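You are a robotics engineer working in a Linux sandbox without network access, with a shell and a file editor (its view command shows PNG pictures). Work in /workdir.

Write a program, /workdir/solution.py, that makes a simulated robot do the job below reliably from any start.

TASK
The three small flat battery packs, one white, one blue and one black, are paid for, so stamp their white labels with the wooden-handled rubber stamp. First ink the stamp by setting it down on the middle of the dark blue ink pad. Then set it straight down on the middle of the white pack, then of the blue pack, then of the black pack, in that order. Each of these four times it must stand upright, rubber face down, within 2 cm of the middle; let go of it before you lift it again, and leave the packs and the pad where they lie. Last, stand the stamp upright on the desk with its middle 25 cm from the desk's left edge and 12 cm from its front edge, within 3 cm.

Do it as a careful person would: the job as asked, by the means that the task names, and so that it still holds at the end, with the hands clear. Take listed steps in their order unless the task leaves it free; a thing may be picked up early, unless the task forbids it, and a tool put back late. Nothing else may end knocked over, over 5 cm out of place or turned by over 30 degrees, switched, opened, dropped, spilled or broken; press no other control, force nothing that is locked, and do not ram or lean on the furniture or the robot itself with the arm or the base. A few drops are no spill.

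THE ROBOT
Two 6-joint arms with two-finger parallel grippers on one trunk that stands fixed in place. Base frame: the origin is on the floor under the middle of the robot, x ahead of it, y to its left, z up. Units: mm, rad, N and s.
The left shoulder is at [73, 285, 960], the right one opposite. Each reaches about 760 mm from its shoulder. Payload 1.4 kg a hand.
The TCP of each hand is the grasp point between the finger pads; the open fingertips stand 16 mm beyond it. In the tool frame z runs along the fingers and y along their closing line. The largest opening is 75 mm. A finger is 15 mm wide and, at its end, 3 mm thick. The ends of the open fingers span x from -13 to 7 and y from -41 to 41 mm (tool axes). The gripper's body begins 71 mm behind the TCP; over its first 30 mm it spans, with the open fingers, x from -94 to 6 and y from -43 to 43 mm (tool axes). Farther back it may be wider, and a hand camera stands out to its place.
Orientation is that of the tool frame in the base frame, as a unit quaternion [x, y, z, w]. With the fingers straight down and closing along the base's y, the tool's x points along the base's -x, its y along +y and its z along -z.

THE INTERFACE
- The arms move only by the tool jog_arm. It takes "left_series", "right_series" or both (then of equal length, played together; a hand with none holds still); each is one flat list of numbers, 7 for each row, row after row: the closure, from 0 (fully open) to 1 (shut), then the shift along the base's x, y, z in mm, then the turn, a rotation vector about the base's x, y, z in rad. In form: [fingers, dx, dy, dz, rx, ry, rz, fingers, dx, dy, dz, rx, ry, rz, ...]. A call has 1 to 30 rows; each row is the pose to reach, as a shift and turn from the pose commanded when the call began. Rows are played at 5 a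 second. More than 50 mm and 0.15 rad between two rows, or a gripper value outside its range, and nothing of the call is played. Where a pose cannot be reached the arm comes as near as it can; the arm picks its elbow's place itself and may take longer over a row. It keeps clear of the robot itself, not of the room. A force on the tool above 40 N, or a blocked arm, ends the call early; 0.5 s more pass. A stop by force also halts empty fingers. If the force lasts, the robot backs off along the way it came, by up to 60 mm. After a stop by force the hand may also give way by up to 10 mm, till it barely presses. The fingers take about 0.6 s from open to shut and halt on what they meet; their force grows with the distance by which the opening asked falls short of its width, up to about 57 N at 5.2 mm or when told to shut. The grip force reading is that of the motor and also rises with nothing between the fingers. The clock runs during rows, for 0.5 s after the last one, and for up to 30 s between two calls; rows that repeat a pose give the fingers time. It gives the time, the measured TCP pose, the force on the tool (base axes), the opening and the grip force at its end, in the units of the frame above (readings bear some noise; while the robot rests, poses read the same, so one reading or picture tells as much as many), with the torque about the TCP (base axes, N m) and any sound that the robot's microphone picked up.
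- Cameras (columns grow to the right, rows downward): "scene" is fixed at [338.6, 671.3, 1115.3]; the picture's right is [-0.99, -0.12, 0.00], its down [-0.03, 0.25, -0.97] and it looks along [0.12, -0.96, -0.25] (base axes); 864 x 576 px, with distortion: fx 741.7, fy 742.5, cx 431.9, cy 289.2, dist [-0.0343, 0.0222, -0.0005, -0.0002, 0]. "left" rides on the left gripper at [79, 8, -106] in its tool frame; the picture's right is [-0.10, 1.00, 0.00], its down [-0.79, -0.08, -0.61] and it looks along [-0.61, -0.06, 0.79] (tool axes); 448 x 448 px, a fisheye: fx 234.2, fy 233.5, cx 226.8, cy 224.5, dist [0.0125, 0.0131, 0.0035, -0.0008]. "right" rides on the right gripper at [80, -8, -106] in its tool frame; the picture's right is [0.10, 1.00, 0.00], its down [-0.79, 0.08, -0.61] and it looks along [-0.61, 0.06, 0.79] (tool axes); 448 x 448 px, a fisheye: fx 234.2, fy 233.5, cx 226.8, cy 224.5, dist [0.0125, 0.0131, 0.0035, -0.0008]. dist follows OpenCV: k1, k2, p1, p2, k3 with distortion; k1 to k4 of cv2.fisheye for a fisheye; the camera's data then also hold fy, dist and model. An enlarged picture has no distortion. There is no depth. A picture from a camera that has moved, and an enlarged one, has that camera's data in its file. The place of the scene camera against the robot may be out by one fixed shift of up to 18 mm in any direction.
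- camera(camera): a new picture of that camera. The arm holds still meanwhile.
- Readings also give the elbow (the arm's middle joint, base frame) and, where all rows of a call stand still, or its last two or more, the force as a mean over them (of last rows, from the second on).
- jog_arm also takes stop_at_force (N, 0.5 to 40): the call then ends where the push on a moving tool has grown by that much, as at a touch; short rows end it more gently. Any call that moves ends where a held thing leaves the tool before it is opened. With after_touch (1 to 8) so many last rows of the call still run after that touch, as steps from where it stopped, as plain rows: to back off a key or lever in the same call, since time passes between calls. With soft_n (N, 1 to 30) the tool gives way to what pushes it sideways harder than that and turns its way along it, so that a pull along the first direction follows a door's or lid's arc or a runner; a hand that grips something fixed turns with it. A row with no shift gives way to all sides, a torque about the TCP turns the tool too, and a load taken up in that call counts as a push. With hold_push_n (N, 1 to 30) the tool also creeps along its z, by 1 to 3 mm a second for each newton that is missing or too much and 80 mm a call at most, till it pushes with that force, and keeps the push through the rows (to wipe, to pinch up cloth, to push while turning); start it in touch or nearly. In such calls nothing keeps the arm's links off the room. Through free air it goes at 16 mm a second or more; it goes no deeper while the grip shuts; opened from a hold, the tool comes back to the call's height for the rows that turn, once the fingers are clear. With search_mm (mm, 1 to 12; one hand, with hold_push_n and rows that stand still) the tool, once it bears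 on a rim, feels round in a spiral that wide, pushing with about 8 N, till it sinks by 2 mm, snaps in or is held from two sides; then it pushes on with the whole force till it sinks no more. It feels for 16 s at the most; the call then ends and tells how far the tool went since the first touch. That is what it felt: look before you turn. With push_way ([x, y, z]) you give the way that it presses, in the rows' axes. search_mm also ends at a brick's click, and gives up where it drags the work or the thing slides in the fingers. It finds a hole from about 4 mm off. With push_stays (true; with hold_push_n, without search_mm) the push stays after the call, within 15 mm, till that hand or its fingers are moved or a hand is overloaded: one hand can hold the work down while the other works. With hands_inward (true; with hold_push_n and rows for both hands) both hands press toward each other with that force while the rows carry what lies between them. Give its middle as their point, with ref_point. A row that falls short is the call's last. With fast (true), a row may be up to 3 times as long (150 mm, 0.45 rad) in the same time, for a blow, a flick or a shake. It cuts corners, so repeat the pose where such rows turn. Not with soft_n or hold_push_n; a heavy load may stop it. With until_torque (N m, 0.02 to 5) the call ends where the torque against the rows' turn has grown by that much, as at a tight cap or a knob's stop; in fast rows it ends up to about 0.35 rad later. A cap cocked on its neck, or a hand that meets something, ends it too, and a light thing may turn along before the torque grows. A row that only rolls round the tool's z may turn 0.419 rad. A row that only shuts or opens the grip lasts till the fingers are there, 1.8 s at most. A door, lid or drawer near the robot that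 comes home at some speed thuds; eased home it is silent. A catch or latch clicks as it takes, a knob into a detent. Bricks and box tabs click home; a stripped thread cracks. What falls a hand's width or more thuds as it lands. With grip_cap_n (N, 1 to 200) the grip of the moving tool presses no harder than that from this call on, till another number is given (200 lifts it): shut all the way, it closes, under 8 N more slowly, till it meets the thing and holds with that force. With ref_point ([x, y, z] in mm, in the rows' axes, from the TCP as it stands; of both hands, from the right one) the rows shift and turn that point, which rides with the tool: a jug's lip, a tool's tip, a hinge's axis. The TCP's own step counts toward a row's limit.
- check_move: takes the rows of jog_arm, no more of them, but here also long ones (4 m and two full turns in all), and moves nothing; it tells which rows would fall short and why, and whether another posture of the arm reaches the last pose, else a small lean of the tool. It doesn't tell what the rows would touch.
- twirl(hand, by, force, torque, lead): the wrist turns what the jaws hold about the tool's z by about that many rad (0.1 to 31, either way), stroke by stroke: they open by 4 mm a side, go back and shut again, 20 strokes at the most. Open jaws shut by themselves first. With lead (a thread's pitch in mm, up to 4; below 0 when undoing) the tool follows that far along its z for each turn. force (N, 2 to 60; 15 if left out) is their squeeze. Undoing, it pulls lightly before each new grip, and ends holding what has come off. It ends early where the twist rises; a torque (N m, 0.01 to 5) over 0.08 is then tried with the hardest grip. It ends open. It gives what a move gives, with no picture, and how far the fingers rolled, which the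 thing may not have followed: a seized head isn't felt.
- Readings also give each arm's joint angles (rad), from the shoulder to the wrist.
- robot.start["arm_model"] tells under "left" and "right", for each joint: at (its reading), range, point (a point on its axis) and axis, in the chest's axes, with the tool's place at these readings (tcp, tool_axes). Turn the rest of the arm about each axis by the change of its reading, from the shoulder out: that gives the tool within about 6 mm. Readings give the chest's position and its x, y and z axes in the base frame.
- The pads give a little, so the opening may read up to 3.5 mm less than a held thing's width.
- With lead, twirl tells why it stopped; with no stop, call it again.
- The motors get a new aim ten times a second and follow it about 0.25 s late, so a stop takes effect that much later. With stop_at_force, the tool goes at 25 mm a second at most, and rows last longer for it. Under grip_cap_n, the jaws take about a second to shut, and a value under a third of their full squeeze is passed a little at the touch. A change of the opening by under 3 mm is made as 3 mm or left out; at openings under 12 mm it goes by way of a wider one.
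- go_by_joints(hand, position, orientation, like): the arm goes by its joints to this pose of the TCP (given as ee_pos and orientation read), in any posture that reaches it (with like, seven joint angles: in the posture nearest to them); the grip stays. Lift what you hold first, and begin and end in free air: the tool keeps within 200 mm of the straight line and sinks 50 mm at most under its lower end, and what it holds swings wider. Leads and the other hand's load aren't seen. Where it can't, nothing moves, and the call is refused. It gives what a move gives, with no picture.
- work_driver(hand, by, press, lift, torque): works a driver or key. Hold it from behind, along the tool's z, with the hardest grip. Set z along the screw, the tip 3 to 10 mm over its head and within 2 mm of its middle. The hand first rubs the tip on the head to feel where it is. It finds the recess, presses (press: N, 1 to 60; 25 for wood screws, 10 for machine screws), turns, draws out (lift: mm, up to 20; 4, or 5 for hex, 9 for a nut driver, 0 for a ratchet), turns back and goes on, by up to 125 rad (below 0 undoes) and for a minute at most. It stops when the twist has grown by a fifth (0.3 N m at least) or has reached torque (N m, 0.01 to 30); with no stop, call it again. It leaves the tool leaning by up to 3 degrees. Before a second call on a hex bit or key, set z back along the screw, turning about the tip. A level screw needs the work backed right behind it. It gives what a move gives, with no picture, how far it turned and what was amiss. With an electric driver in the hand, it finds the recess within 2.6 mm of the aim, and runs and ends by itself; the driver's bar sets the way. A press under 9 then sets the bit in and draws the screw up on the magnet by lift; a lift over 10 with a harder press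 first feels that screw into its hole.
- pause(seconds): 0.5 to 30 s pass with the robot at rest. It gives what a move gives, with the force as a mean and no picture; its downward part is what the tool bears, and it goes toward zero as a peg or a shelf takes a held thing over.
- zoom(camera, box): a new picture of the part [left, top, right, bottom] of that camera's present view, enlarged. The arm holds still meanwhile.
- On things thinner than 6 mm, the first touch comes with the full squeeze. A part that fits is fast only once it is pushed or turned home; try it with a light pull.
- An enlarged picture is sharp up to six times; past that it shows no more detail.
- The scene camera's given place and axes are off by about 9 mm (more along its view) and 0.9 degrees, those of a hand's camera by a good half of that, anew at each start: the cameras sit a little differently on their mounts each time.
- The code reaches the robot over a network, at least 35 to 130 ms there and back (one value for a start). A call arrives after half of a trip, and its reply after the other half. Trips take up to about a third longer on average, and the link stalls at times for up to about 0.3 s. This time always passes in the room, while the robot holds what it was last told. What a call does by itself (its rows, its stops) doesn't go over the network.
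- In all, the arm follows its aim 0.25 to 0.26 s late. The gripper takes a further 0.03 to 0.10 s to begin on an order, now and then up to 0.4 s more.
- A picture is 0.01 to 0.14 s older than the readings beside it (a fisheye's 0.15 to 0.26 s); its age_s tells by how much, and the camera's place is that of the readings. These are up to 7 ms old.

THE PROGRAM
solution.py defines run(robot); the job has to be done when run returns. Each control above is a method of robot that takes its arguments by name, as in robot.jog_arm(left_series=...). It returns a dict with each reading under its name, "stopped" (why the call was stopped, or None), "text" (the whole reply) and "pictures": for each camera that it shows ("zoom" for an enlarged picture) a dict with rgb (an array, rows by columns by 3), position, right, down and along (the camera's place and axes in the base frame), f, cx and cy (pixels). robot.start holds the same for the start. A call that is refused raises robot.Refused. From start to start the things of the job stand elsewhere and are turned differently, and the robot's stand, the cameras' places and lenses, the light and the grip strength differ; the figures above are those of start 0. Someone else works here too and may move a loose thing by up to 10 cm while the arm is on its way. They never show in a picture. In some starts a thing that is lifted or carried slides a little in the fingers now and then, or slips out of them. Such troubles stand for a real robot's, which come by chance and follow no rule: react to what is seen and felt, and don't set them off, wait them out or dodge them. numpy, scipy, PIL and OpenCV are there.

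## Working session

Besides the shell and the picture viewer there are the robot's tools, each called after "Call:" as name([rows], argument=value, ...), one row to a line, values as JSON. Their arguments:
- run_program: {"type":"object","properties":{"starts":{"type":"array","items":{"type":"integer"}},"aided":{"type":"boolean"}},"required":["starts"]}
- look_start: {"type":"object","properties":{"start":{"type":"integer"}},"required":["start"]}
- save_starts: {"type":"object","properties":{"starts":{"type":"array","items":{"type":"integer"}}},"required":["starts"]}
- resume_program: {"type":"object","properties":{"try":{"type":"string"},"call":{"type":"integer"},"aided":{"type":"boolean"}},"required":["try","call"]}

Start 0 reads:
clock: 0.0
left_ee_pos: [273.7, 2.8, 936.4]
left_orientation: [0.002, 1.0, -0.001, 0.003]
left_wrist_force: [-0.9, 0.4, -1.0]
left_moment: [0.01, 0.0, -0.01]
left_width: 75.1
left_grasp_force: 0.0
left_joint angles: [0.859, 0.475, 0.0, 1.407, 1.253, 1.574, 0.855]
left_elbow: [152.0, 193.9, 1195.1]
right_ee_pos: [272.5, -284.6, 997.3]
right_orientation: [0.0, 1.0, 0.003, 0.0]
right_wrist_force: [-0.5, 0.0, -0.3]
right_moment: [-0.02, -0.06, 0.03]
right_width: 75.1
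right_grasp_force: 0.0
right_joint angles: [0.056, -0.056, 0.0, 1.813, 1.386, 1.566, 0.058]
right_elbow: [64.9, -300.0, 1223.8]
chest position: [-0.1, 0.0, 960.1]
chest axes: [[1.0, 0.0, 0.0], [0.0, 1.0, 0.0], [0.0, 0.0, 1.0]]
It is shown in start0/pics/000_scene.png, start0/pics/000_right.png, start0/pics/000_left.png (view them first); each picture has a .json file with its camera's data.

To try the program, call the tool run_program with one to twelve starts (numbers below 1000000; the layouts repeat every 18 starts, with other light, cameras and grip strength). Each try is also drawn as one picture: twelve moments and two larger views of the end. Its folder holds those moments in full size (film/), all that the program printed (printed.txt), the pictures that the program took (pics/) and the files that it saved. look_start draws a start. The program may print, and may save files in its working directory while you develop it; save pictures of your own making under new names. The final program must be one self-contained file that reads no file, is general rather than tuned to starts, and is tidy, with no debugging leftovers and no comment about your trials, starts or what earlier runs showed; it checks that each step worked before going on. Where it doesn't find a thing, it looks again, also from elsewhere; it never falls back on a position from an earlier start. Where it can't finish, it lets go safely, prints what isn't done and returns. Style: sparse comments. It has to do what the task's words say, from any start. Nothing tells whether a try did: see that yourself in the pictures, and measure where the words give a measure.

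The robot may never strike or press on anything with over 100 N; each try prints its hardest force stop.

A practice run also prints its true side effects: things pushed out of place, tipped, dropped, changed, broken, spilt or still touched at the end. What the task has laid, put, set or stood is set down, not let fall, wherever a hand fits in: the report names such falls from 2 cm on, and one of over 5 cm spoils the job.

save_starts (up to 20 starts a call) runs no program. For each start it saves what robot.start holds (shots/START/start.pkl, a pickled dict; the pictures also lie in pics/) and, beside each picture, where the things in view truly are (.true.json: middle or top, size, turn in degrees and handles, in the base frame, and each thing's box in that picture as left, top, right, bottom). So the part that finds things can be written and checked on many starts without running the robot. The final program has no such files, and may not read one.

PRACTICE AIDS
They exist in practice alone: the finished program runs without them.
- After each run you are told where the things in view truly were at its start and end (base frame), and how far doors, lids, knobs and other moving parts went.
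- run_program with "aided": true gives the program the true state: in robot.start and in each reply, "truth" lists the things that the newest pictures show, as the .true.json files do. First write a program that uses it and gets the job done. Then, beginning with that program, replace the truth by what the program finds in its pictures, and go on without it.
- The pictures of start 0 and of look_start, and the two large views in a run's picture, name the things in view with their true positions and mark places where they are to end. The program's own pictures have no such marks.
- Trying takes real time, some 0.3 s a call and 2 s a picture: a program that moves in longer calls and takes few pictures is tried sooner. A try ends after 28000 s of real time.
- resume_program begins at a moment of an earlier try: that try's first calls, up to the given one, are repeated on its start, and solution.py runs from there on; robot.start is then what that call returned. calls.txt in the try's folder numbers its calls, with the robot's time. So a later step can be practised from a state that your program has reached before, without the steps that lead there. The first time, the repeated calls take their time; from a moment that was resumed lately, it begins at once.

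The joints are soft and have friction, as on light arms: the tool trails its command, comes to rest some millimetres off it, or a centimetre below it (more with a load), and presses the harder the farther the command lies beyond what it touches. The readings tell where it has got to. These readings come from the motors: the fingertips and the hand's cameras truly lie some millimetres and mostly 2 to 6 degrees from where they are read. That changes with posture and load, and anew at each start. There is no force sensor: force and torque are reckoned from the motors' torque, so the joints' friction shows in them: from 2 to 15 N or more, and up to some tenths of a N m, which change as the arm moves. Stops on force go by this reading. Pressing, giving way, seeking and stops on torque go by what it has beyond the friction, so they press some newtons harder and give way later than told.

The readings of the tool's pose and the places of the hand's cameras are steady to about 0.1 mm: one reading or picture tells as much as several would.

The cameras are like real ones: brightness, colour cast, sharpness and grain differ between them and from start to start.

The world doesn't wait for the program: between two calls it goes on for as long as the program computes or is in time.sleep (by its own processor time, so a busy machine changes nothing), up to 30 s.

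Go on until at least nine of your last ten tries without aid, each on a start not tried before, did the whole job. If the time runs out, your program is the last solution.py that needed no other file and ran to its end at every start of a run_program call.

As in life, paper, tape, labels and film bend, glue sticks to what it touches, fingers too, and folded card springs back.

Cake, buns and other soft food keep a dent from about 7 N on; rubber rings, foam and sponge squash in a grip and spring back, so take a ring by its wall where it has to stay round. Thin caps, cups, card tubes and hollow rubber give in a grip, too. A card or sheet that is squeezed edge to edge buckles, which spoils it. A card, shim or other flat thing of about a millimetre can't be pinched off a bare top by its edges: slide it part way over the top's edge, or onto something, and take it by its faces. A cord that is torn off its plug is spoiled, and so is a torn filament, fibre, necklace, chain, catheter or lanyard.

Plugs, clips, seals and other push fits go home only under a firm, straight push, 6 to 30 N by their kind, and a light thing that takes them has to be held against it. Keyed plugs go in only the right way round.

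```bash
cd /workdir; ls -laR . | head -50; for f in start0/pics/*.json; do echo $f; cat $f; echo; done; nproc; python3 -c "import cv2, numpy, scipy; print(cv2.__version__, numpy.__version__, scipy.__version__)"
```

```text
.:
total 16
drwxr-xr-x  4 agent agent 4096 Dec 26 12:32 .
drwxr-xr-x 22 root  root  4096 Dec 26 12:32 ..
drwxr-xr-x  2 agent agent 4096 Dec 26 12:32 pics
drwxr-xr-x  3 agent agent 4096 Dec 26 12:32 start0

./pics:
total 8
drwxr-xr-x 2 agent agent 4096 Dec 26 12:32 .
drwxr-xr-x 4 agent agent 4096 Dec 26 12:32 ..

./start0:
total 12
drwxr-xr-x 3 agent agent 4096 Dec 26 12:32 .
drwxr-xr-x 4 agent agent 4096 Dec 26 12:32 ..
drwxr-xr-x 2 agent agent 4096 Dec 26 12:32 pics

./start0/pics:
total 1276
drwxr-xr-x 2 agent agent   4096 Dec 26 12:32 .
drwxr-xr-x 3 agent agent   4096 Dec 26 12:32 ..
-rw-r--r-- 1 agent agent    271 Jan  1  1970 000_left.json
-rw-r--r-- 1 agent agent 284332 Jan  1  1970 000_left.png
-rw-r--r-- 1 agent agent    273 Jan  1  1970 000_right.json
-rw-r--r-- 1 agent agent 292694 Jan  1  1970 000_right.png
-rw-r--r-- 1 agent agent    277 Jan  1  1970 000_scene.json
-rw-r--r-- 1 agent agent 703930 Jan  1  1970 000_scene.png
start0/pics/000_left.json
{"position": [193.8, 11.9, 1041.8], "right": [0.1021, 0.9947, 0.0007], "down": [0.7813, -0.0806, 0.619], "along": [0.6157, -0.0628, -0.7855], "f": 234.2, "cx": 226.8, "cy": 224.5, "fy": 233.5, "dist": [0.0125, 0.0131, 0.0035, -0.0008], "model": "fisheye", "age_s": 0.217}
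start0/pics/000_right.json
{"position": [193.7, -293.0, 1102.5], "right": [-0.0957, 0.9954, 0.0069], "down": [0.7861, 0.0713, 0.6141], "along": [0.6107, 0.0642, -0.7892], "f": 234.2, "cx": 226.8, "cy": 224.5, "fy": 233.5, "dist": [0.0125, 0.0131, 0.0035, -0.0008], "model": "fisheye", "age_s": 0.232}
start0/pics/000_scene.json
{"position": [338.6, 671.3, 1115.3], "right": [-0.9926, -0.1216, 0.0], "down": [-0.0303, 0.2472, -0.9685], "along": [0.1178, -0.9613, -0.2491], "f": 741.7, "cx": 431.9, "cy": 289.2, "fy": 742.5, "dist": [-0.0343, 0.0222, -0.0005, -0.0002, 0], "model": "radial", "age_s": 0.088}
2
4.12.0 2.3.5 1.16.1
```

View /workdir/start0/pics/000_scene.png

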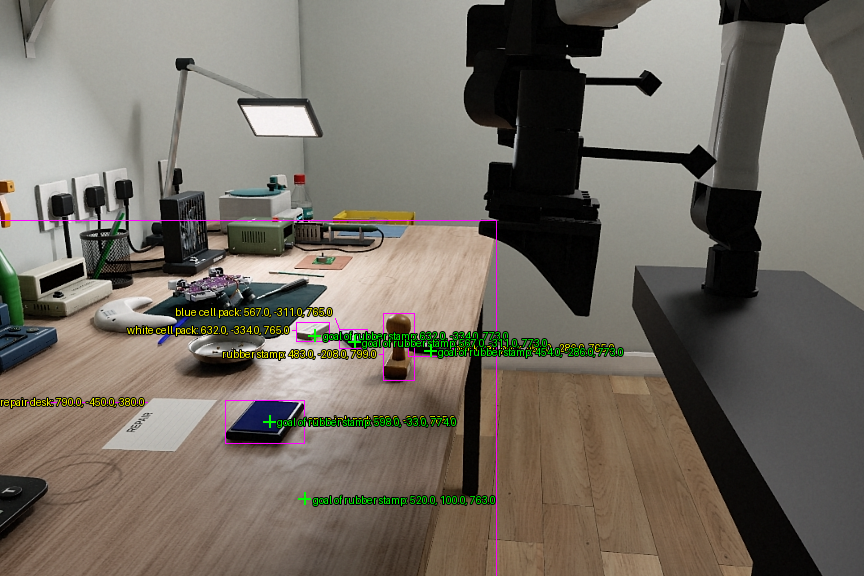

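View /workdir/start0/pics/000_right.png

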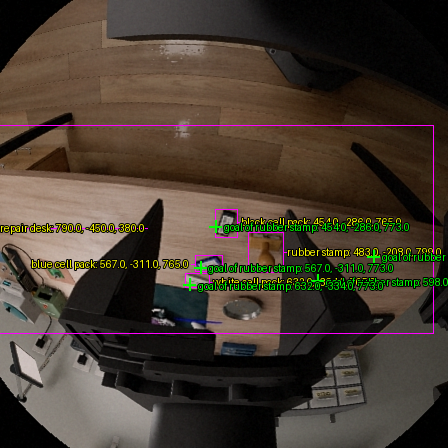

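View /workdir/start0/pics/000_left.png

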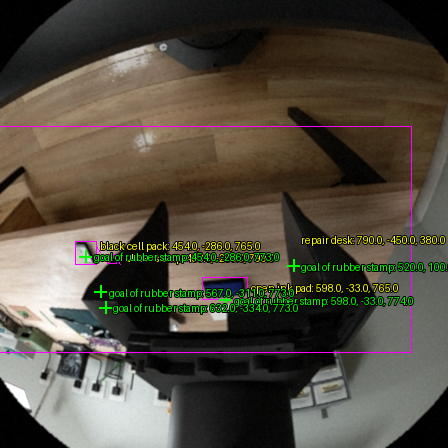

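Call:
save_starts(starts=[0,1,2,3,4,5,6,7,8,9,10,11,12,13,14,15,16,17])

```text
shots/0: start.pkl, pics/000_scene.true.json, pics/000_right.true.json, pics/000_left.true.json
shots/1: start.pkl, pics/000_scene.true.json, pics/000_right.true.json, pics/000_left.true.json
shots/2: start.pkl, pics/000_scene.true.json, pics/000_right.true.json, pics/000_left.true.json
shots/3: start.pkl, pics/000_scene.true.json, pics/000_right.true.json, pics/000_left.true.json
shots/4: start.pkl, pics/000_scene.true.json, pics/000_right.true.json, pics/000_left.true.json
shots/5: start.pkl, pics/000_scene.true.json, pics/000_right.true.json, pics/000_left.true.json
shots/6: start.pkl, pics/000_scene.true.json, pics/000_right.true.json, pics/000_left.true.json
shots/7: start.pkl, pics/000_scene.true.json, pics/000_right.true.json, pics/000_left.true.json
shots/8: start.pkl, pics/000_scene.true.json, pics/000_right.true.json, pics/000_left.true.json
shots/9: start.pkl, pics/000_scene.true.json, pics/000_right.true.json, pics/000_left.true.json
shots/10: start.pkl, pics/000_scene.true.json, pics/000_right.true.json, pics/000_left.true.json
shots/11: start.pkl, pics/000_scene.true.json, pics/000_right.true.json, pics/000_left.true.json
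shots/12: start.pkl, pics/000_scene.true.json, pics/000_right.true.json, pics/000_left.true.json
shots/13: start.pkl, pics/000_scene.true.json, pics/000_right.true.json, pics/000_left.true.json
shots/14: start.pkl, pics/000_scene.true.json, pics/000_right.true.json, pics/000_left.true.json
shots/15: start.pkl, pics/000_scene.true.json, pics/000_right.true.json, pics/000_left.true.json
shots/16: start.pkl, pics/000_scene.true.json, pics/000_right.true.json, pics/000_left.true.json
shots/17: start.pkl, pics/000_scene.true.json, pics/000_right.true.json, pics/000_left.true.json
```

```bash
cd /workdir; ls shots/0 shots/0/pics; cat shots/0/pics/000_scene.true.json; echo; cat shots/0/pics/000_right.true.json; python3 -c "
import pickle
d=pickle.load(open('shots/0/start.pkl','rb'))
for k,v in d.items():
    if k=='pictures':
        for c,p in v.items(): print(c,{a:(b if a!='rgb' else b.shape) for a,b in p.items()})
    else: print(k,':',v)
"
```

```text
shots/0:
pics
start.pkl

shots/0/pics:
000_left.json
000_left.png
000_left.true.json
000_right.json
000_right.png
000_right.true.json
000_scene.json
000_scene.png
000_scene.true.json
{"time_s": 0.0, "things": [{"name": "rubber stamp", "centre": [483.0, -208.0, 799.0], "size": [62.0, 32.0, 78.0], "yaw": -90.0, "tilt": 0, "foot_top_z": [760.0, 838.0], "handles": [[483.0, -208.0, 821.0]], "box": [383, 313, 414, 380]}, {"name": "open ink pad", "centre": [598.0, -33.0, 765.0], "size": [85.0, 60.0, 11.0], "yaw": -90.0, "tilt": 0, "foot_top_z": [760.0, 771.0], "box": [225, 400, 304, 443]}, {"name": "white cell pack", "centre": [632.0, -334.0, 765.0], "size": [54.0, 24.0, 10.0], "yaw": 75.0, "tilt": 0, "foot_top_z": [760.0, 770.0], "box": [296, 322, 329, 341]}, {"name": "blue cell pack", "centre": [567.0, -311.0, 765.0], "size": [54.0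, 24.0, 10.0], "yaw": 124.0, "tilt": 0, "foot_top_z": [760.0, 770.0], "box": [339, 329, 367, 348]}, {"name": "black cell pack", "centre": [454.0, -286.0, 765.0], "size": [54.0, 24.0, 10.0], "yaw": -10.0, "tilt": 0, "foot_top_z": [760.0, 770.0], "box": [408, 340, 450, 356]}, {"name": "repair desk", "centre": [790.0, -450.0, 380.0], "size": [1600.0, 780.0, 760.0], "yaw": -90.0, "tilt": 0, "foot_top_z": [0.0, 760.0], "box": [-5, 220, 496, 582]}]}
{"time_s": 0.0, "things": [{"name": "rubber stamp", "centre": [483.0, -208.0, 799.0], "size": [62.0, 32.0, 78.0], "yaw": -90.0, "tilt": 0, "foot_top_z": [760.0, 838.0], "handles": [[483.0, -208.0, 821.0]], "box": [248, 232, 283, 272]}, {"name": "open ink pad", "centre": [598.0, -33.0, 765.0], "size": [85.0, 60.0, 11.0], "yaw": -90.0, "tilt": 0, "foot_top_z": [760.0, 771.0]}, {"name": "white cell pack", "centre": [632.0, -334.0, 765.0], "size": [54.0, 24.0, 10.0], "yaw": 75.0, "tilt": 0, "foot_top_z": [760.0, 770.0], "box": [185, 273, 209, 287]}, {"name": "blue cell pack", "centre": [567.0, -311.0, 765.0], "size": [54.0, 24.0, 10.0], "yaw": 124.0, "tilt": 0, "foot_top_z": [760.0, 770.0], "box": [195, 255, 222, 271]}, {"name": "black cell pack", "centre": [454.0, -286.0, 765.0], "size": [54.0, 24.0, 10.0], "yaw": -10.0, "tilt": 0, "foot_top_z": [760.0, 770.0], "box": [215, 209, 237, 237]}, {"name": "repair desk", "centre": [790.0, -450.0, 380.0], "size": [1600.0, 780.0, 760.0], "yaw": -90.0, "tilt": 0, "foot_top_z": [0.0, 760.0], "box": [-44, 125, 433, 333]}]}stopped : None
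text : clock: 0.0
left_ee_pos: [273.7, 2.8, 936.4]
left_orientation: [0.002, 1.0, -0.001, 0.003]
left_wrist_force: [-0.9, 0.4, -1.0]
left_moment: [0.01, 0.0, -0.01]
left_width: 75.1
left_grasp_force: 0.0
left_joint angles: [0.859, 0.475, 0.0, 1.407, 1.253, 1.574, 0.855]
left_elbow: [152.0, 193.9, 1195.1]
right_ee_pos: [272.5, -284.6, 997.3]
right_orientation: [0.0, 1.0, 0.003, 0.0]
right_wrist_force: [-0.5, 0.0, -0.3]
right_moment: [-0.02, -0.06, 0.03]
right_width: 75.1
right_grasp_force: 0.0
right_joint angles: [0.056, -0.056, 0.0, 1.813, 1.386, 1.566, 0.058]
right_elbow: [64.9, -300.0, 1223.8]
chest position: [-0.1, 0.0, 960.1]
chest axes: [[1.0, 0.0, 0.0], [0.0, 1.0, 0.0], [0.0, 0.0, 1.0]]
clock : 0.0
left_ee_pos : [273.7, 2.8, 936.4]
left_orientation : [0.002, 1.0, -0.001, 0.003]
left_wrist_force : [-0.9, 0.4, -1.0]
left_moment : [0.01, 0.0, -0.01]
left_width : 75.1
left_grasp_force : 0.0
left_joint angles : [0.859, 0.475, 0.0, 1.407, 1.253, 1.574, 0.855]
left_elbow : [152.0, 193.9, 1195.1]
right_ee_pos : [272.5, -284.6, 997.3]
right_orientation : [0.0, 1.0, 0.003, 0.0]
right_wrist_force : [-0.5, 0.0, -0.3]
right_moment : [-0.02, -0.06, 0.03]
right_width : 75.1
right_grasp_force : 0.0
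right_joint angles : [0.056, -0.056, 0.0, 1.813, 1.386, 1.566, 0.058]
right_elbow : [64.9, -300.0, 1223.8]
chest position : [-0.1, 0.0, 960.1]
chest axes : [[1.0, 0.0, 0.0], [0.0, 1.0, 0.0], [0.0, 0.0, 1.0]]
scene {'position': array([ 338.6,  671.3, 1115.3]), 'right': array([-0.9926, -0.1216,  0.    ]), 'down': array([-0.0303,  0.2472, -0.9685]), 'along': array([ 0.1178, -0.9613, -0.2491]), 'f': 741.7, 'cx': 431.9, 'cy': 289.2, 'fy': 742.5, 'dist': array([-0.0343,  0.0222, -0.0005, -0.0002,  0.    ]), 'model': 'radial', 'age_s': 0.088, 'rgb': (576, 864, 3)}
right {'position': array([ 193.7, -293. , 1102.5]), 'right': array([-0.0957,  0.9954,  0.0069]), 'down': array([0.7861, 0.0713, 0.6141]), 'along': array([ 0.6107,  0.0642, -0.7892]), 'f': 234.2, 'cx': 226.8, 'cy': 224.5, 'fy': 233.5, 'dist': array([ 0.0125,  0.0131,  0.0035, -0.0008]), 'model': 'fisheye', 'age_s': 0.232, 'rgb': (448, 448, 3)}
left {'position': array([ 193.8,   11.9, 1041.8]), 'right': array([1.021e-01, 9.947e-01, 7.000e-04]), 'down': array([ 0.7813, -0.0806,  0.619 ]), 'along': array([ 0.6157, -0.0628, -0.7855]), 'f': 234.2, 'cx': 226.8, 'cy': 224.5, 'fy': 233.5, 'dist': array([ 0.0125,  0.0131,  0.0035, -0.0008]), 'model': 'fisheye', 'age_s': 0.217, 'rgb': (448, 448, 3)}
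arm_model : {'left': {'at': [0.85853, 0.47421, 0.0, 1.40708, 1.25402, 1.57516, 0.85451], 'range': [[-2.58309, 3.01942], [-1.53589, 2.05949], [0.0, 0.0], [0.03491, 3.05433], [-1.53589, 1.53589], [0.03491, 3.10669], [-2.05949, 2.05949]], 'point': [[60.0, 300.0, -40.9], [73.1, 284.8, 0.0], [73.1, 284.8, 0.0], [151.9, 193.6, 234.9], [316.3, 3.2, 217.1], [342.4, -27.1, 143.4], [316.9, 2.8, 107.8]], 'axis': [[0.0, 0.0, -1.0], [0.7569, 0.6536, 0.0], [0.0, 0.0, 0.0], [0.7569, 0.6536, 0.0], [0.7569, 0.6536, 0.0], [0.6536, -0.7568, 0.0062], [-0.0073, 0.0019, 1.0]], 'slides': [False, False, False, False, False, False, False], 'tcp': [273.8, 2.7, -23.5], 'tool_axes': [[-1.0, 0.004, -0.0073], [0.004, 1.0, -0.0019], [0.0073, -0.0019, -1.0]]}, 'right': {'at': [0.05603, -0.05672, 0.0, 1.81252, 1.38509, 1.56504, 0.05672], 'range': [[-2.58309, 3.01942], [-1.53589, 2.05949], [0.0, 0.0], [0.03491, 3.05433], [-1.53589, 1.53589], [0.03491, 3.10669], [-2.05949, 2.05949]], 'point': [[60.0, -300.0, -40.9], [80.0, -298.9, 0.0], [80.0, -298.9, 0.0], [65.0, -299.7, 263.6], [316.5, -285.6, 277.5], [356.0, -283.4, 203.5], [316.6, -285.4, 168.2]], 'axis': [[0.0, 0.0, 1.0], [-0.056, 0.9984, 0.0], [0.0, 0.0, 0.0], [-0.056, 0.9984, 0.0], [-0.056, 0.9984, 0.0], [-0.9984, -0.056, -0.0006], [0.0003, 0.0058, -1.0]], 'slides': [False, False, False, False, False, False, False], 'tcp': [272.6, -284.6, 37.2], 'tool_axes': [[-1.0, 0.0008, -0.0003], [0.0008, 1.0, 0.0058], [0.0003, 0.0058, -1.0]]}}
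```

```bash
cd /workdir; python3 -c "
import pickle,json
for s in range(18):
    d=pickle.load(open(f'shots/{s}/start.pkl','rb'))
    print(s,'L',d['left_ee_pos'],'R',d['right_ee_pos'],'chest',d['chest position'],'scene',d['pictures']['scene']['position'],d['pictures']['scene']['along'])
    seen={}
    for c in ['scene','left','right']:
        for t in json.load(open(f'shots/{s}/pics/000_{c}.true.json'))['things']:
            seen.setdefault(t['name'],t)
    for n,t in seen.items(): print('    ',n,t['centre'],t['size'],t['yaw'],t['tilt'],t.get('handles',''))
"
python3 -c "
import cv2,numpy as np
for k in range(3):
    ims=[cv2.imread(f'shots/{s}/pics/000_scene.png') for s in range(6*k,6*k+6)]
    cv2.imwrite(f'/tmp/m{k}.png',np.vstack([np.hstack(ims[i:i+2]) for i in (0,2,4)]))
"
```

```text
0 L [273.7, 2.8, 936.4] R [272.5, -284.6, 997.3] chest [-0.1, 0.0, 960.1] scene [ 338.6  671.3 1115.3] [ 0.1178 -0.9613 -0.2491]
     rubber stamp [483.0, -208.0, 799.0] [62.0, 32.0, 78.0] -90.0 0 [[483.0, -208.0, 821.0]]
     open ink pad [598.0, -33.0, 765.0] [85.0, 60.0, 11.0] -90.0 0 
     white cell pack [632.0, -334.0, 765.0] [54.0, 24.0, 10.0] 75.0 0 
     blue cell pack [567.0, -311.0, 765.0] [54.0, 24.0, 10.0] 124.0 0 
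     black cell pack [454.0, -286.0, 765.0] [54.0, 24.0, 10.0] -10.0 0 
     repair desk [790.0, -450.0, 380.0] [1600.0, 780.0, 760.0] -90.0 0 
1 L [266.8, 53.1, 959.5] R [352.9, -271.5, 957.1] chest [0.1, 0.0, 959.8] scene [ 438.   657.7 1209.5] [-0.1038 -0.9149 -0.3901]
     rubber stamp [478.0, -123.0, 799.0] [62.0, 32.0, 78.0] -90.0 0 [[478.0, -123.0, 821.0]]
     open ink pad [567.0, -33.0, 765.0] [85.0, 60.0, 11.0] 114.0 0 
     white cell pack [554.0, -269.0, 765.0] [54.0, 24.0, 10.0] -45.0 0 
     blue cell pack [408.0, -138.0, 765.0] [54.0, 24.0, 10.0] 21.0 0 
     black cell pack [420.0, -291.0, 765.0] [54.0, 24.0, 10.0] 82.0 0 
     repair desk [740.0, -400.0, 380.0] [1600.0, 780.0, 760.0] -90.0 0 
     screw dish [665.0, -165.0, 772.0] [100.0, 98.0, 24.0] -90.0 0 
     repair card [660.0, 30.0, 760.0] [127.0, 76.0, 0.0] -86.0 0 
2 L [287.5, 425.4, 972.6] R [294.0, -156.8, 1014.3] chest [-0.2, 0.1, 960.1] scene [ 833.4 -642.6 1105.5] [-0.5798  0.7397 -0.3416]
     rubber stamp [462.0, 72.0, 799.0] [62.0, 32.0, 78.0] -90.0 0 [[462.0, 72.0, 821.0]]
     open ink pad [570.0, -9.0, 765.0] [85.0, 60.0, 11.0] -70.0 0 
     white cell pack [523.0, -292.0, 765.0] [54.0, 24.0, 10.0] 7.0 0 
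     blue cell pack [452.0, -211.0, 765.0] [54.0, 24.0, 10.0] 130.0 0 
     black cell pack [379.0, -206.0, 765.0] [54.0, 24.0, 10.0] 170.0 0 
     repair desk [740.0, -400.0, 380.0] [1600.0, 780.0, 760.0] -90.0 0 
     brass screw [653.0, -180.0, 775.0] [4.0, 4.0, 7.0] 94.0 81 
     screw dish [665.0, -165.0, 772.0] [100.0, 98.0, 24.0] -90.0 0 
3 L [306.8, 133.0, 982.1] R [298.0, -149.7, 1012.3] chest [-0.1, 0.0, 959.9] scene [ 769.4  605.6 1056.7] [-0.5651 -0.798  -0.2096]
     rubber stamp [400.0, 36.0, 799.0] [62.0, 32.0, 78.0] -90.0 0 [[400.0, 36.0, 821.0]]
     open ink pad [488.0, 65.0, 765.0] [85.0, 60.0, 11.0] 122.0 0 
     white cell pack [517.0, -235.0, 765.0] [54.0, 24.0, 10.0] 176.0 0 
     blue cell pack [536.0, -139.0, 765.0] [54.0, 24.0, 10.0] -81.0 0 
     black cell pack [520.0, -73.0, 765.0] [54.0, 24.0, 10.0] -22.0 0 
     repair desk [740.0, -350.0, 380.0] [1600.0, 780.0, 760.0] -90.0 0 
     repair card [660.0, 80.0, 760.0] [127.0, 76.0, 0.0] -86.0 0 
     brass screw [653.0, -130.0, 775.0] [4.0, 4.0, 7.0] 94.0 81 
     screw dish [665.0, -115.0, 772.0] [100.0, 98.0, 24.0] -90.0 0 
4 L [314.2, 108.9, 992.3] R [296.6, -151.9, 1013.9] chest [0.1, -0.1, 960.0] scene [ 828.1  602.5 1159.5] [-0.5532 -0.7619 -0.3367]
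     rubber stamp [427.0, -40.0, 799.0] [62.0, 32.0, 78.0] -90.0 0 [[427.0, -40.0, 821.0]]
     open ink pad [540.0, -13.0, 765.0] [85.0, 60.0, 11.0] 126.0 0 
     white cell pack [596.0, -201.0, 765.0] [54.0, 24.0, 10.0] -116.0 0 
     blue cell pack [517.0, -184.0, 765.0] [54.0, 24.0, 10.0] -101.0 0 
     black cell pack [476.0, -112.0, 765.0] [54.0, 24.0, 10.0] -83.0 0 
     repair desk [790.0, -350.0, 380.0] [1600.0, 780.0, 760.0] -90.0 0 
5 L [296.7, 151.5, 1005.4] R [257.6, -91.7, 994.0] chest [-0.1, 0.1, 960.1] scene [ 986.1  470.4 1142.8] [-0.7176 -0.6178 -0.3214]
     rubber stamp [456.0, 39.0, 799.0] [62.0, 32.0, 78.0] -90.0 0 [[456.0, 39.0, 821.0]]
     open ink pad [551.0, 41.0, 765.0] [85.0, 60.0, 11.0] -167.0 0 
     white cell pack [632.0, -178.0, 765.0] [54.0, 24.0, 10.0] -76.0 0 
     blue cell pack [554.0, -92.0, 765.0] [54.0, 24.0, 10.0] -23.0 0 
     black cell pack [453.0, -92.0, 765.0] [54.0, 24.0, 10.0] 156.0 0 
     repair desk [790.0, -350.0, 380.0] [1600.0, 780.0, 760.0] -90.0 0 
6 L [364.7, 464.4, 934.7] R [402.6, -275.2, 935.1] chest [0.2, -0.2, 960.0] scene [1004.6  535.1 1255.6] [-0.7684 -0.5018 -0.3972]
     rubber stamp [396.0, -13.0, 799.0] [62.0, 32.0, 78.0] -90.0 0 [[396.0, -13.0, 821.0]]
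     open ink pad [551.0, -24.0, 765.0] [85.0, 60.0, 11.0] 83.0 0 
     white cell pack [528.0, -118.0, 765.0] [54.0, 24.0, 10.0] -79.0 0 
     blue cell pack [470.0, -286.0, 765.0] [54.0, 24.0, 10.0] -87.0 0 
     black cell pack [379.0, -279.0, 765.0] [54.0, 24.0, 10.0] -107.0 0 
     repair desk [740.0, -400.0, 380.0] [1600.0, 780.0, 760.0] -90.0 0 
     screw dish [665.0, -165.0, 772.0] [100.0, 98.0, 24.0] -90.0 0 
     pouch battery [747.0, -405.0, 773.0] [52.0, 22.0, 5.0] -62.0 48 
     grey-faced rumble motor [738.0, -432.0, 772.0] [24.0, 24.0, 20.0] -86.0 37 
     black precision screwdriver [697.0, -487.0, 769.0] [12.0, 12.0, 132.0] 161.0 90 
     silver-faced rumble motor [761.0, -382.0, 772.0] [24.0, 24.0, 20.0] -94.0 37 
     work mat [753.0, -403.0, 761.0] [299.0, 250.0, 3.0] -90.0 0 
     blue pry tool [791.0, -280.0, 764.0] [150.0, 7.0, 3.0] -83.0 0 
     repair card [660.0, 30.0, 760.0] [127.0, 76.0, 0.0] -86.0 0 Traceback (most recent call last):
  File "<string>", line 10, in <module>
    for n,t in seen.items(): print('    ',n,t['centre'],t['size'],t['yaw'],t['tilt'],t.get('handles',''))
                                                        ~^^^^^^^^
KeyError: 'size'
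```

View /tmp/m0.png

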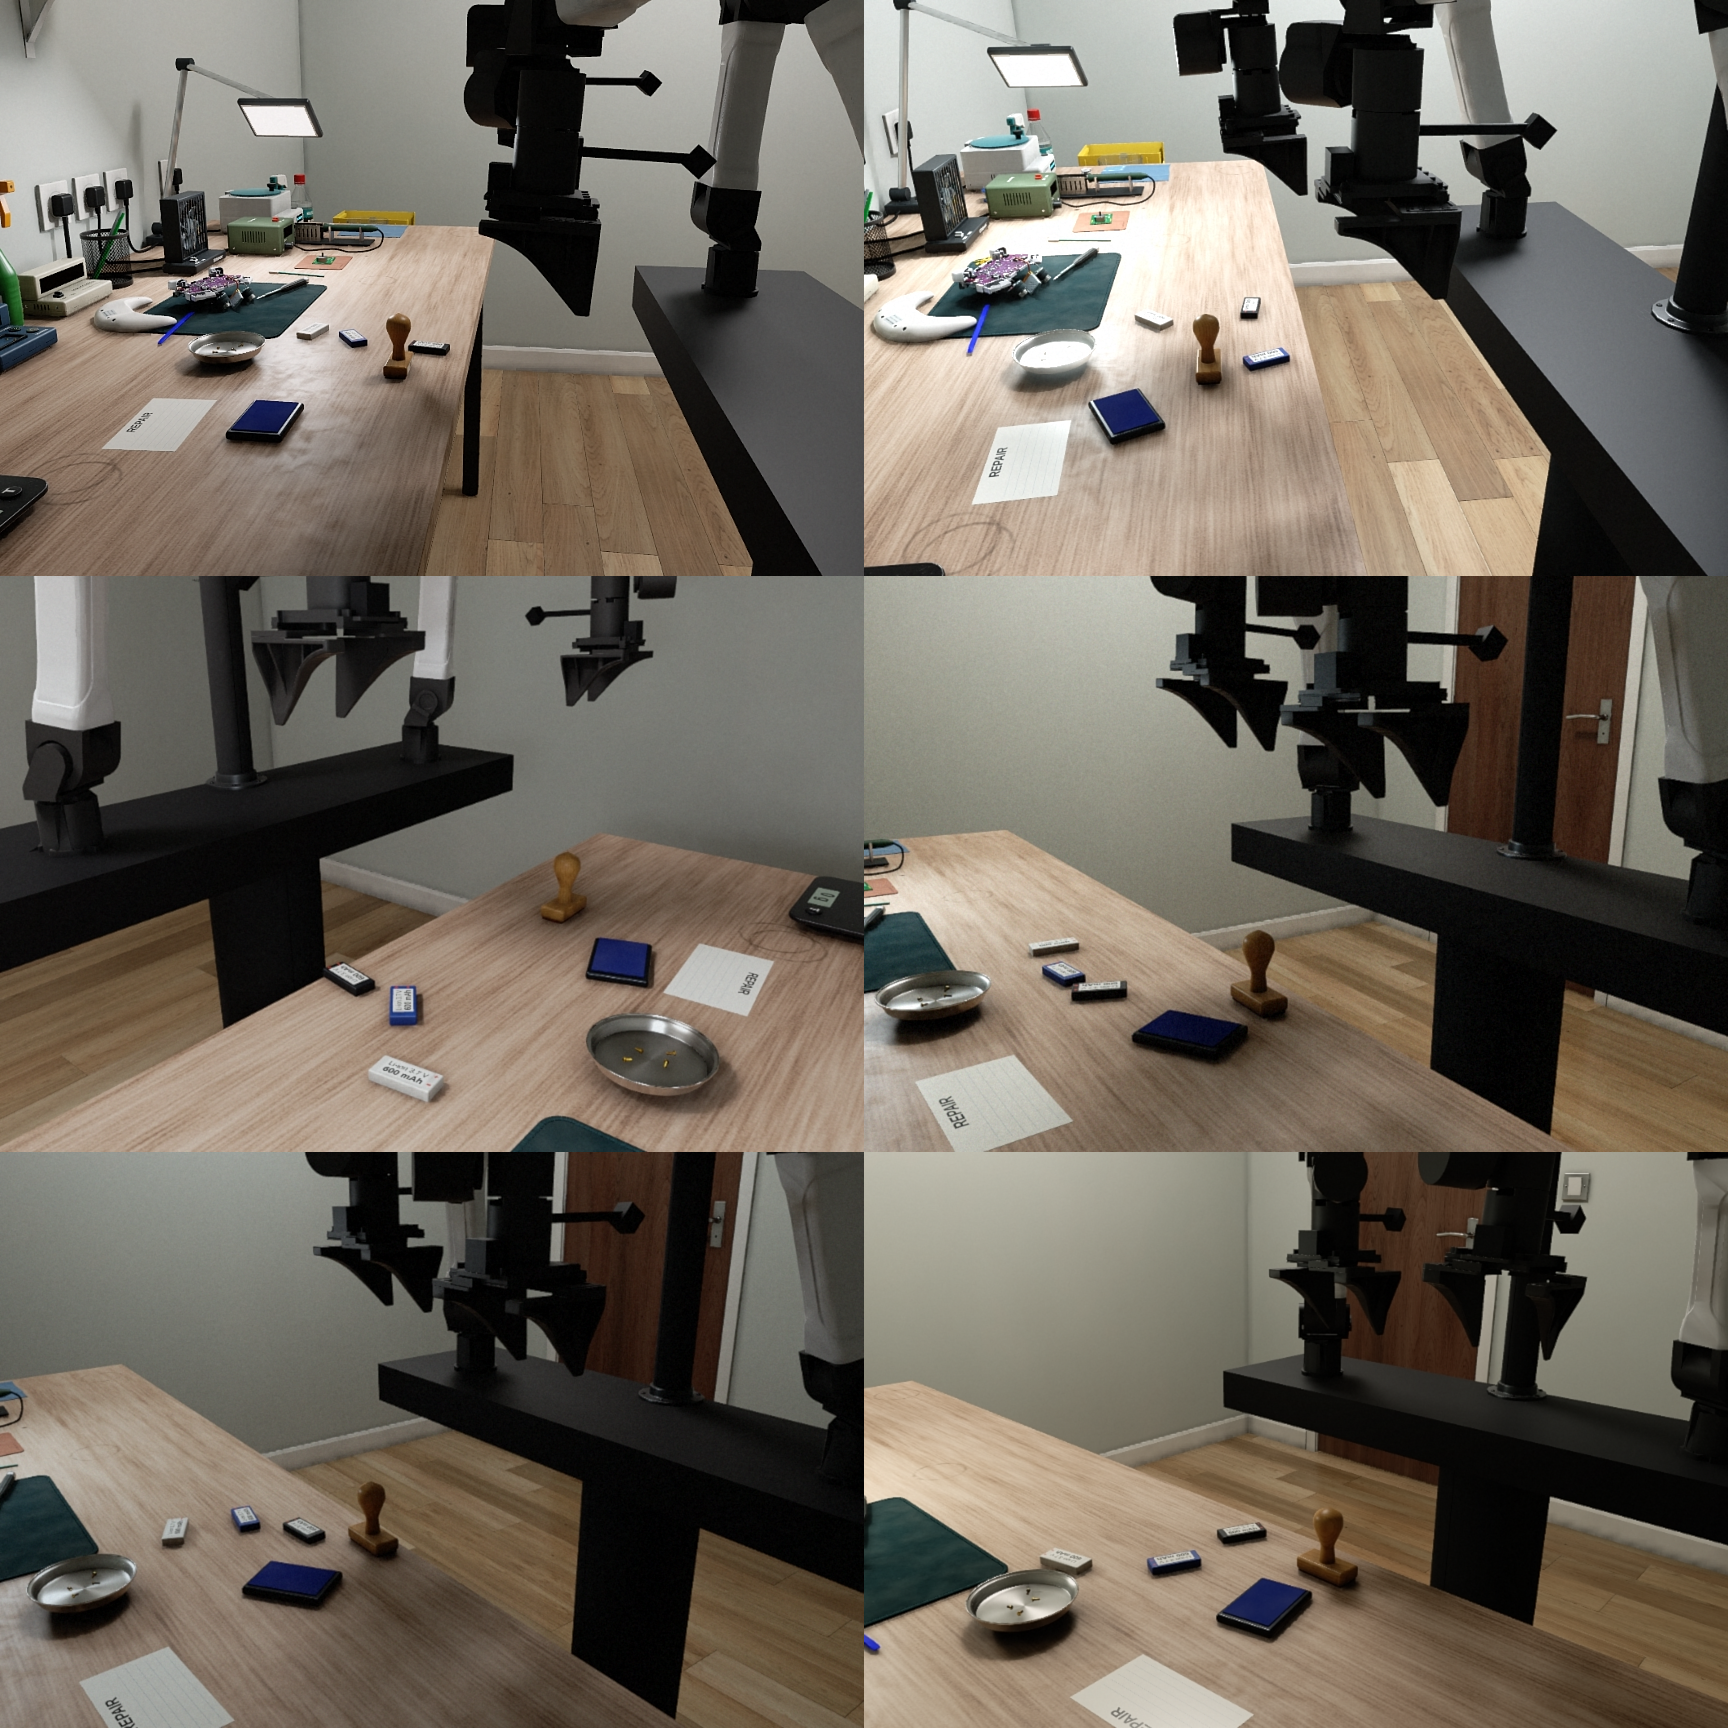

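```bash
cd /workdir; python3 -c "
import pickle,json
for s in range(6,18):
    d=pickle.load(open(f'shots/{s}/start.pkl','rb'))
    print(s,'L',d['left_ee_pos'],'R',d['right_ee_pos'],'scene',d['pictures']['scene']['position'],d['pictures']['scene']['along'],round(d['pictures']['scene']['f']))
    seen={}
    for c in ['scene','left','right']:
        for t in json.load(open(f'shots/{s}/pics/000_{c}.true.json'))['things']:
            seen.setdefault(t['name'],t)
    for n,t in seen.items():
        if n in ('rubber stamp','open ink pad','repair desk') or 'cell pack' in n: print('    ',n,t.get('centre'),t.get('yaw'))
"

```

```text
6 L [364.7, 464.4, 934.7] R [402.6, -275.2, 935.1] scene [1004.6  535.1 1255.6] [-0.7684 -0.5018 -0.3972] 742
     rubber stamp [396.0, -13.0, 799.0] -90.0
     open ink pad [551.0, -24.0, 765.0] 83.0
     white cell pack [528.0, -118.0, 765.0] -79.0
     blue cell pack [470.0, -286.0, 765.0] -87.0
     black cell pack [379.0, -279.0, 765.0] -107.0
     repair desk [740.0, -400.0, 380.0] -90.0
7 L [322.5, 80.2, 936.5] R [360.5, -159.1, 936.0] scene [ 895.4 -548.3 1142.4] [-0.6651  0.6409 -0.3832] 742
     rubber stamp [449.0, -2.0, 799.0] -90.0
     open ink pad [536.0, 22.0, 765.0] -104.0
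     white cell pack [623.0, -74.0, 765.0] -69.0
     blue cell pack [485.0, -267.0, 765.0] -109.0
     black cell pack [432.0, -153.0, 765.0] 97.0
     repair desk [790.0, -400.0, 380.0] -90.0
8 L [369.0, 136.5, 935.9] R [306.1, -131.4, 1001.2] scene [1010.6 -569.9 1148.2] [-0.6574  0.6365 -0.4033] 698
     rubber stamp [554.0, 84.0, 799.0] -90.0
     open ink pad [656.0, 1.0, 765.0] -63.0
     white cell pack [543.0, -60.0, 765.0] -122.0
     blue cell pack [670.0, -267.0, 765.0] -74.0
     black cell pack [531.0, -148.0, 765.0] 107.0
     repair desk [840.0, -400.0, 380.0] -90.0
9 L [317.8, 101.5, 973.1] R [314.7, -239.1, 958.8] scene [ 209.4 -805.8 1079.5] [ 0.247   0.9325 -0.2637] 742
     rubber stamp [389.0, 30.0, 799.0] -90.0
     open ink pad [485.0, -18.0, 765.0] 58.0
     white cell pack [534.0, -299.0, 765.0] 47.0
     blue cell pack [586.0, -66.0, 765.0] -88.0
     black cell pack [402.0, -289.0, 765.0] 118.0
     repair desk [740.0, -400.0, 380.0] -90.0
10 L [272.6, 27.5, 936.3] R [322.3, -227.6, 935.2] scene [ 883.  -625.6 1176.9] [-0.6002  0.6646 -0.4452] 686
     rubber stamp [433.0, -78.0, 799.0] -90.0
     open ink pad [539.0, -111.0, 765.0] -154.0
     white cell pack [612.0, -267.0, 765.0] 141.0
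     blue cell pack [472.0, -297.0, 765.0] -27.0
     black cell pack [450.0, -194.0, 765.0] 9.0
     repair desk [790.0, -450.0, 380.0] -90.0
11 L [269.6, 43.5, 990.6] R [276.6, -186.7, 1012.8] scene [1048.5  258.3 1161.2] [-0.8207 -0.4238 -0.3833] 742
     rubber stamp [508.0, -117.0, 799.0] -90.0
     open ink pad [615.0, -33.0, 765.0] -176.0
     white cell pack [599.0, -153.0, 765.0] 94.0
     blue cell pack [484.0, -217.0, 765.0] -73.0
     black cell pack [545.0, -292.0, 765.0] -173.0
     repair desk [790.0, -450.0, 380.0] -90.0
12 L [271.6, 37.4, 936.4] R [341.2, -302.5, 975.8] scene [ 520.3  629.1 1086.5] [-0.1768 -0.9554 -0.2366] 742
     rubber stamp [432.0, -97.0, 799.0] -90.0
     open ink pad [566.0, -51.0, 765.0] 166.0
     white cell pack [518.0, -316.0, 765.0] -71.0
     blue cell pack [586.0, -244.0, 765.0] -112.0
     black cell pack [498.0, -158.0, 765.0] -164.0
     repair desk [790.0, -450.0, 380.0] -90.0
13 L [319.8, 91.7, 936.4] R [288.7, -168.4, 997.1] scene [1040.2  306.7 1144.2] [-0.8005 -0.4828 -0.355 ] 742
     rubber stamp [586.0, -106.0, 799.0] -90.0
     open ink pad [622.0, -30.0, 765.0] 1.0
     white cell pack [552.0, -281.0, 765.0] -11.0
     blue cell pack [505.0, -183.0, 765.0] -29.0
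     black cell pack [517.0, -100.0, 765.0] -92.0
     repair desk [790.0, -450.0, 380.0] -90.0
14 L [273.0, 450.2, 958.0] R [342.8, -194.1, 935.3] scene [ 978.  -546.2 1049.3] [-0.7053  0.6621 -0.2534] 726
     rubber stamp [440.0, 96.0, 799.0] -90.0
     open ink pad [542.0, -34.0, 765.0] 152.0
     white cell pack [575.0, -144.0, 765.0] 104.0
     blue cell pack [620.0, -223.0, 765.0] -51.0
     black cell pack [427.0, -48.0, 765.0] -47.0
     repair desk [790.0, -400.0, 380.0] -90.0
15 L [303.4, 137.8, 1015.9] R [368.8, -139.4, 935.8] scene [ 672.5  651.6 1180.5] [-0.2973 -0.8737 -0.3851] 742
     rubber stamp [582.0, 47.0, 799.0] -90.0
     open ink pad [664.0, 13.0, 765.0] 127.0
     white cell pack [553.0, -27.0, 765.0] -89.0
     blue cell pack [582.0, -148.0, 765.0] 58.0
     black cell pack [514.0, -225.0, 765.0] 178.0
     repair desk [840.0, -350.0, 380.0] -90.0
16 L [370.2, 455.5, 935.5] R [281.5, -179.3, 1013.9] scene [1025.7 -653.  1105. ] [-0.6747  0.653  -0.344 ] 717
     rubber stamp [579.0, -50.0, 799.0] -90.0
     open ink pad [657.0, -84.0, 765.0] 67.0
     white cell pack [697.0, -330.0, 765.0] -177.0
     blue cell pack [611.0, -355.0, 765.0] 18.0
     black cell pack [543.0, -145.0, 765.0] -5.0
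     repair desk [840.0, -450.0, 380.0] -90.0
17 L [261.4, 75.6, 995.5] R [320.7, -229.5, 972.9] scene [ 902.9  507.3 1038.5] [-0.6175 -0.7634 -0.1896] 742
     rubber stamp [513.0, -23.0, 799.0] -90.0
     open ink pad [647.0, -24.0, 765.0] 69.0
     white cell pack [588.0, -338.0, 765.0] -47.0
     blue cell pack [504.0, -287.0, 765.0] 84.0
     black cell pack [531.0, -165.0, 765.0] -123.0
     repair desk [840.0, -450.0, 380.0] -90.0
```

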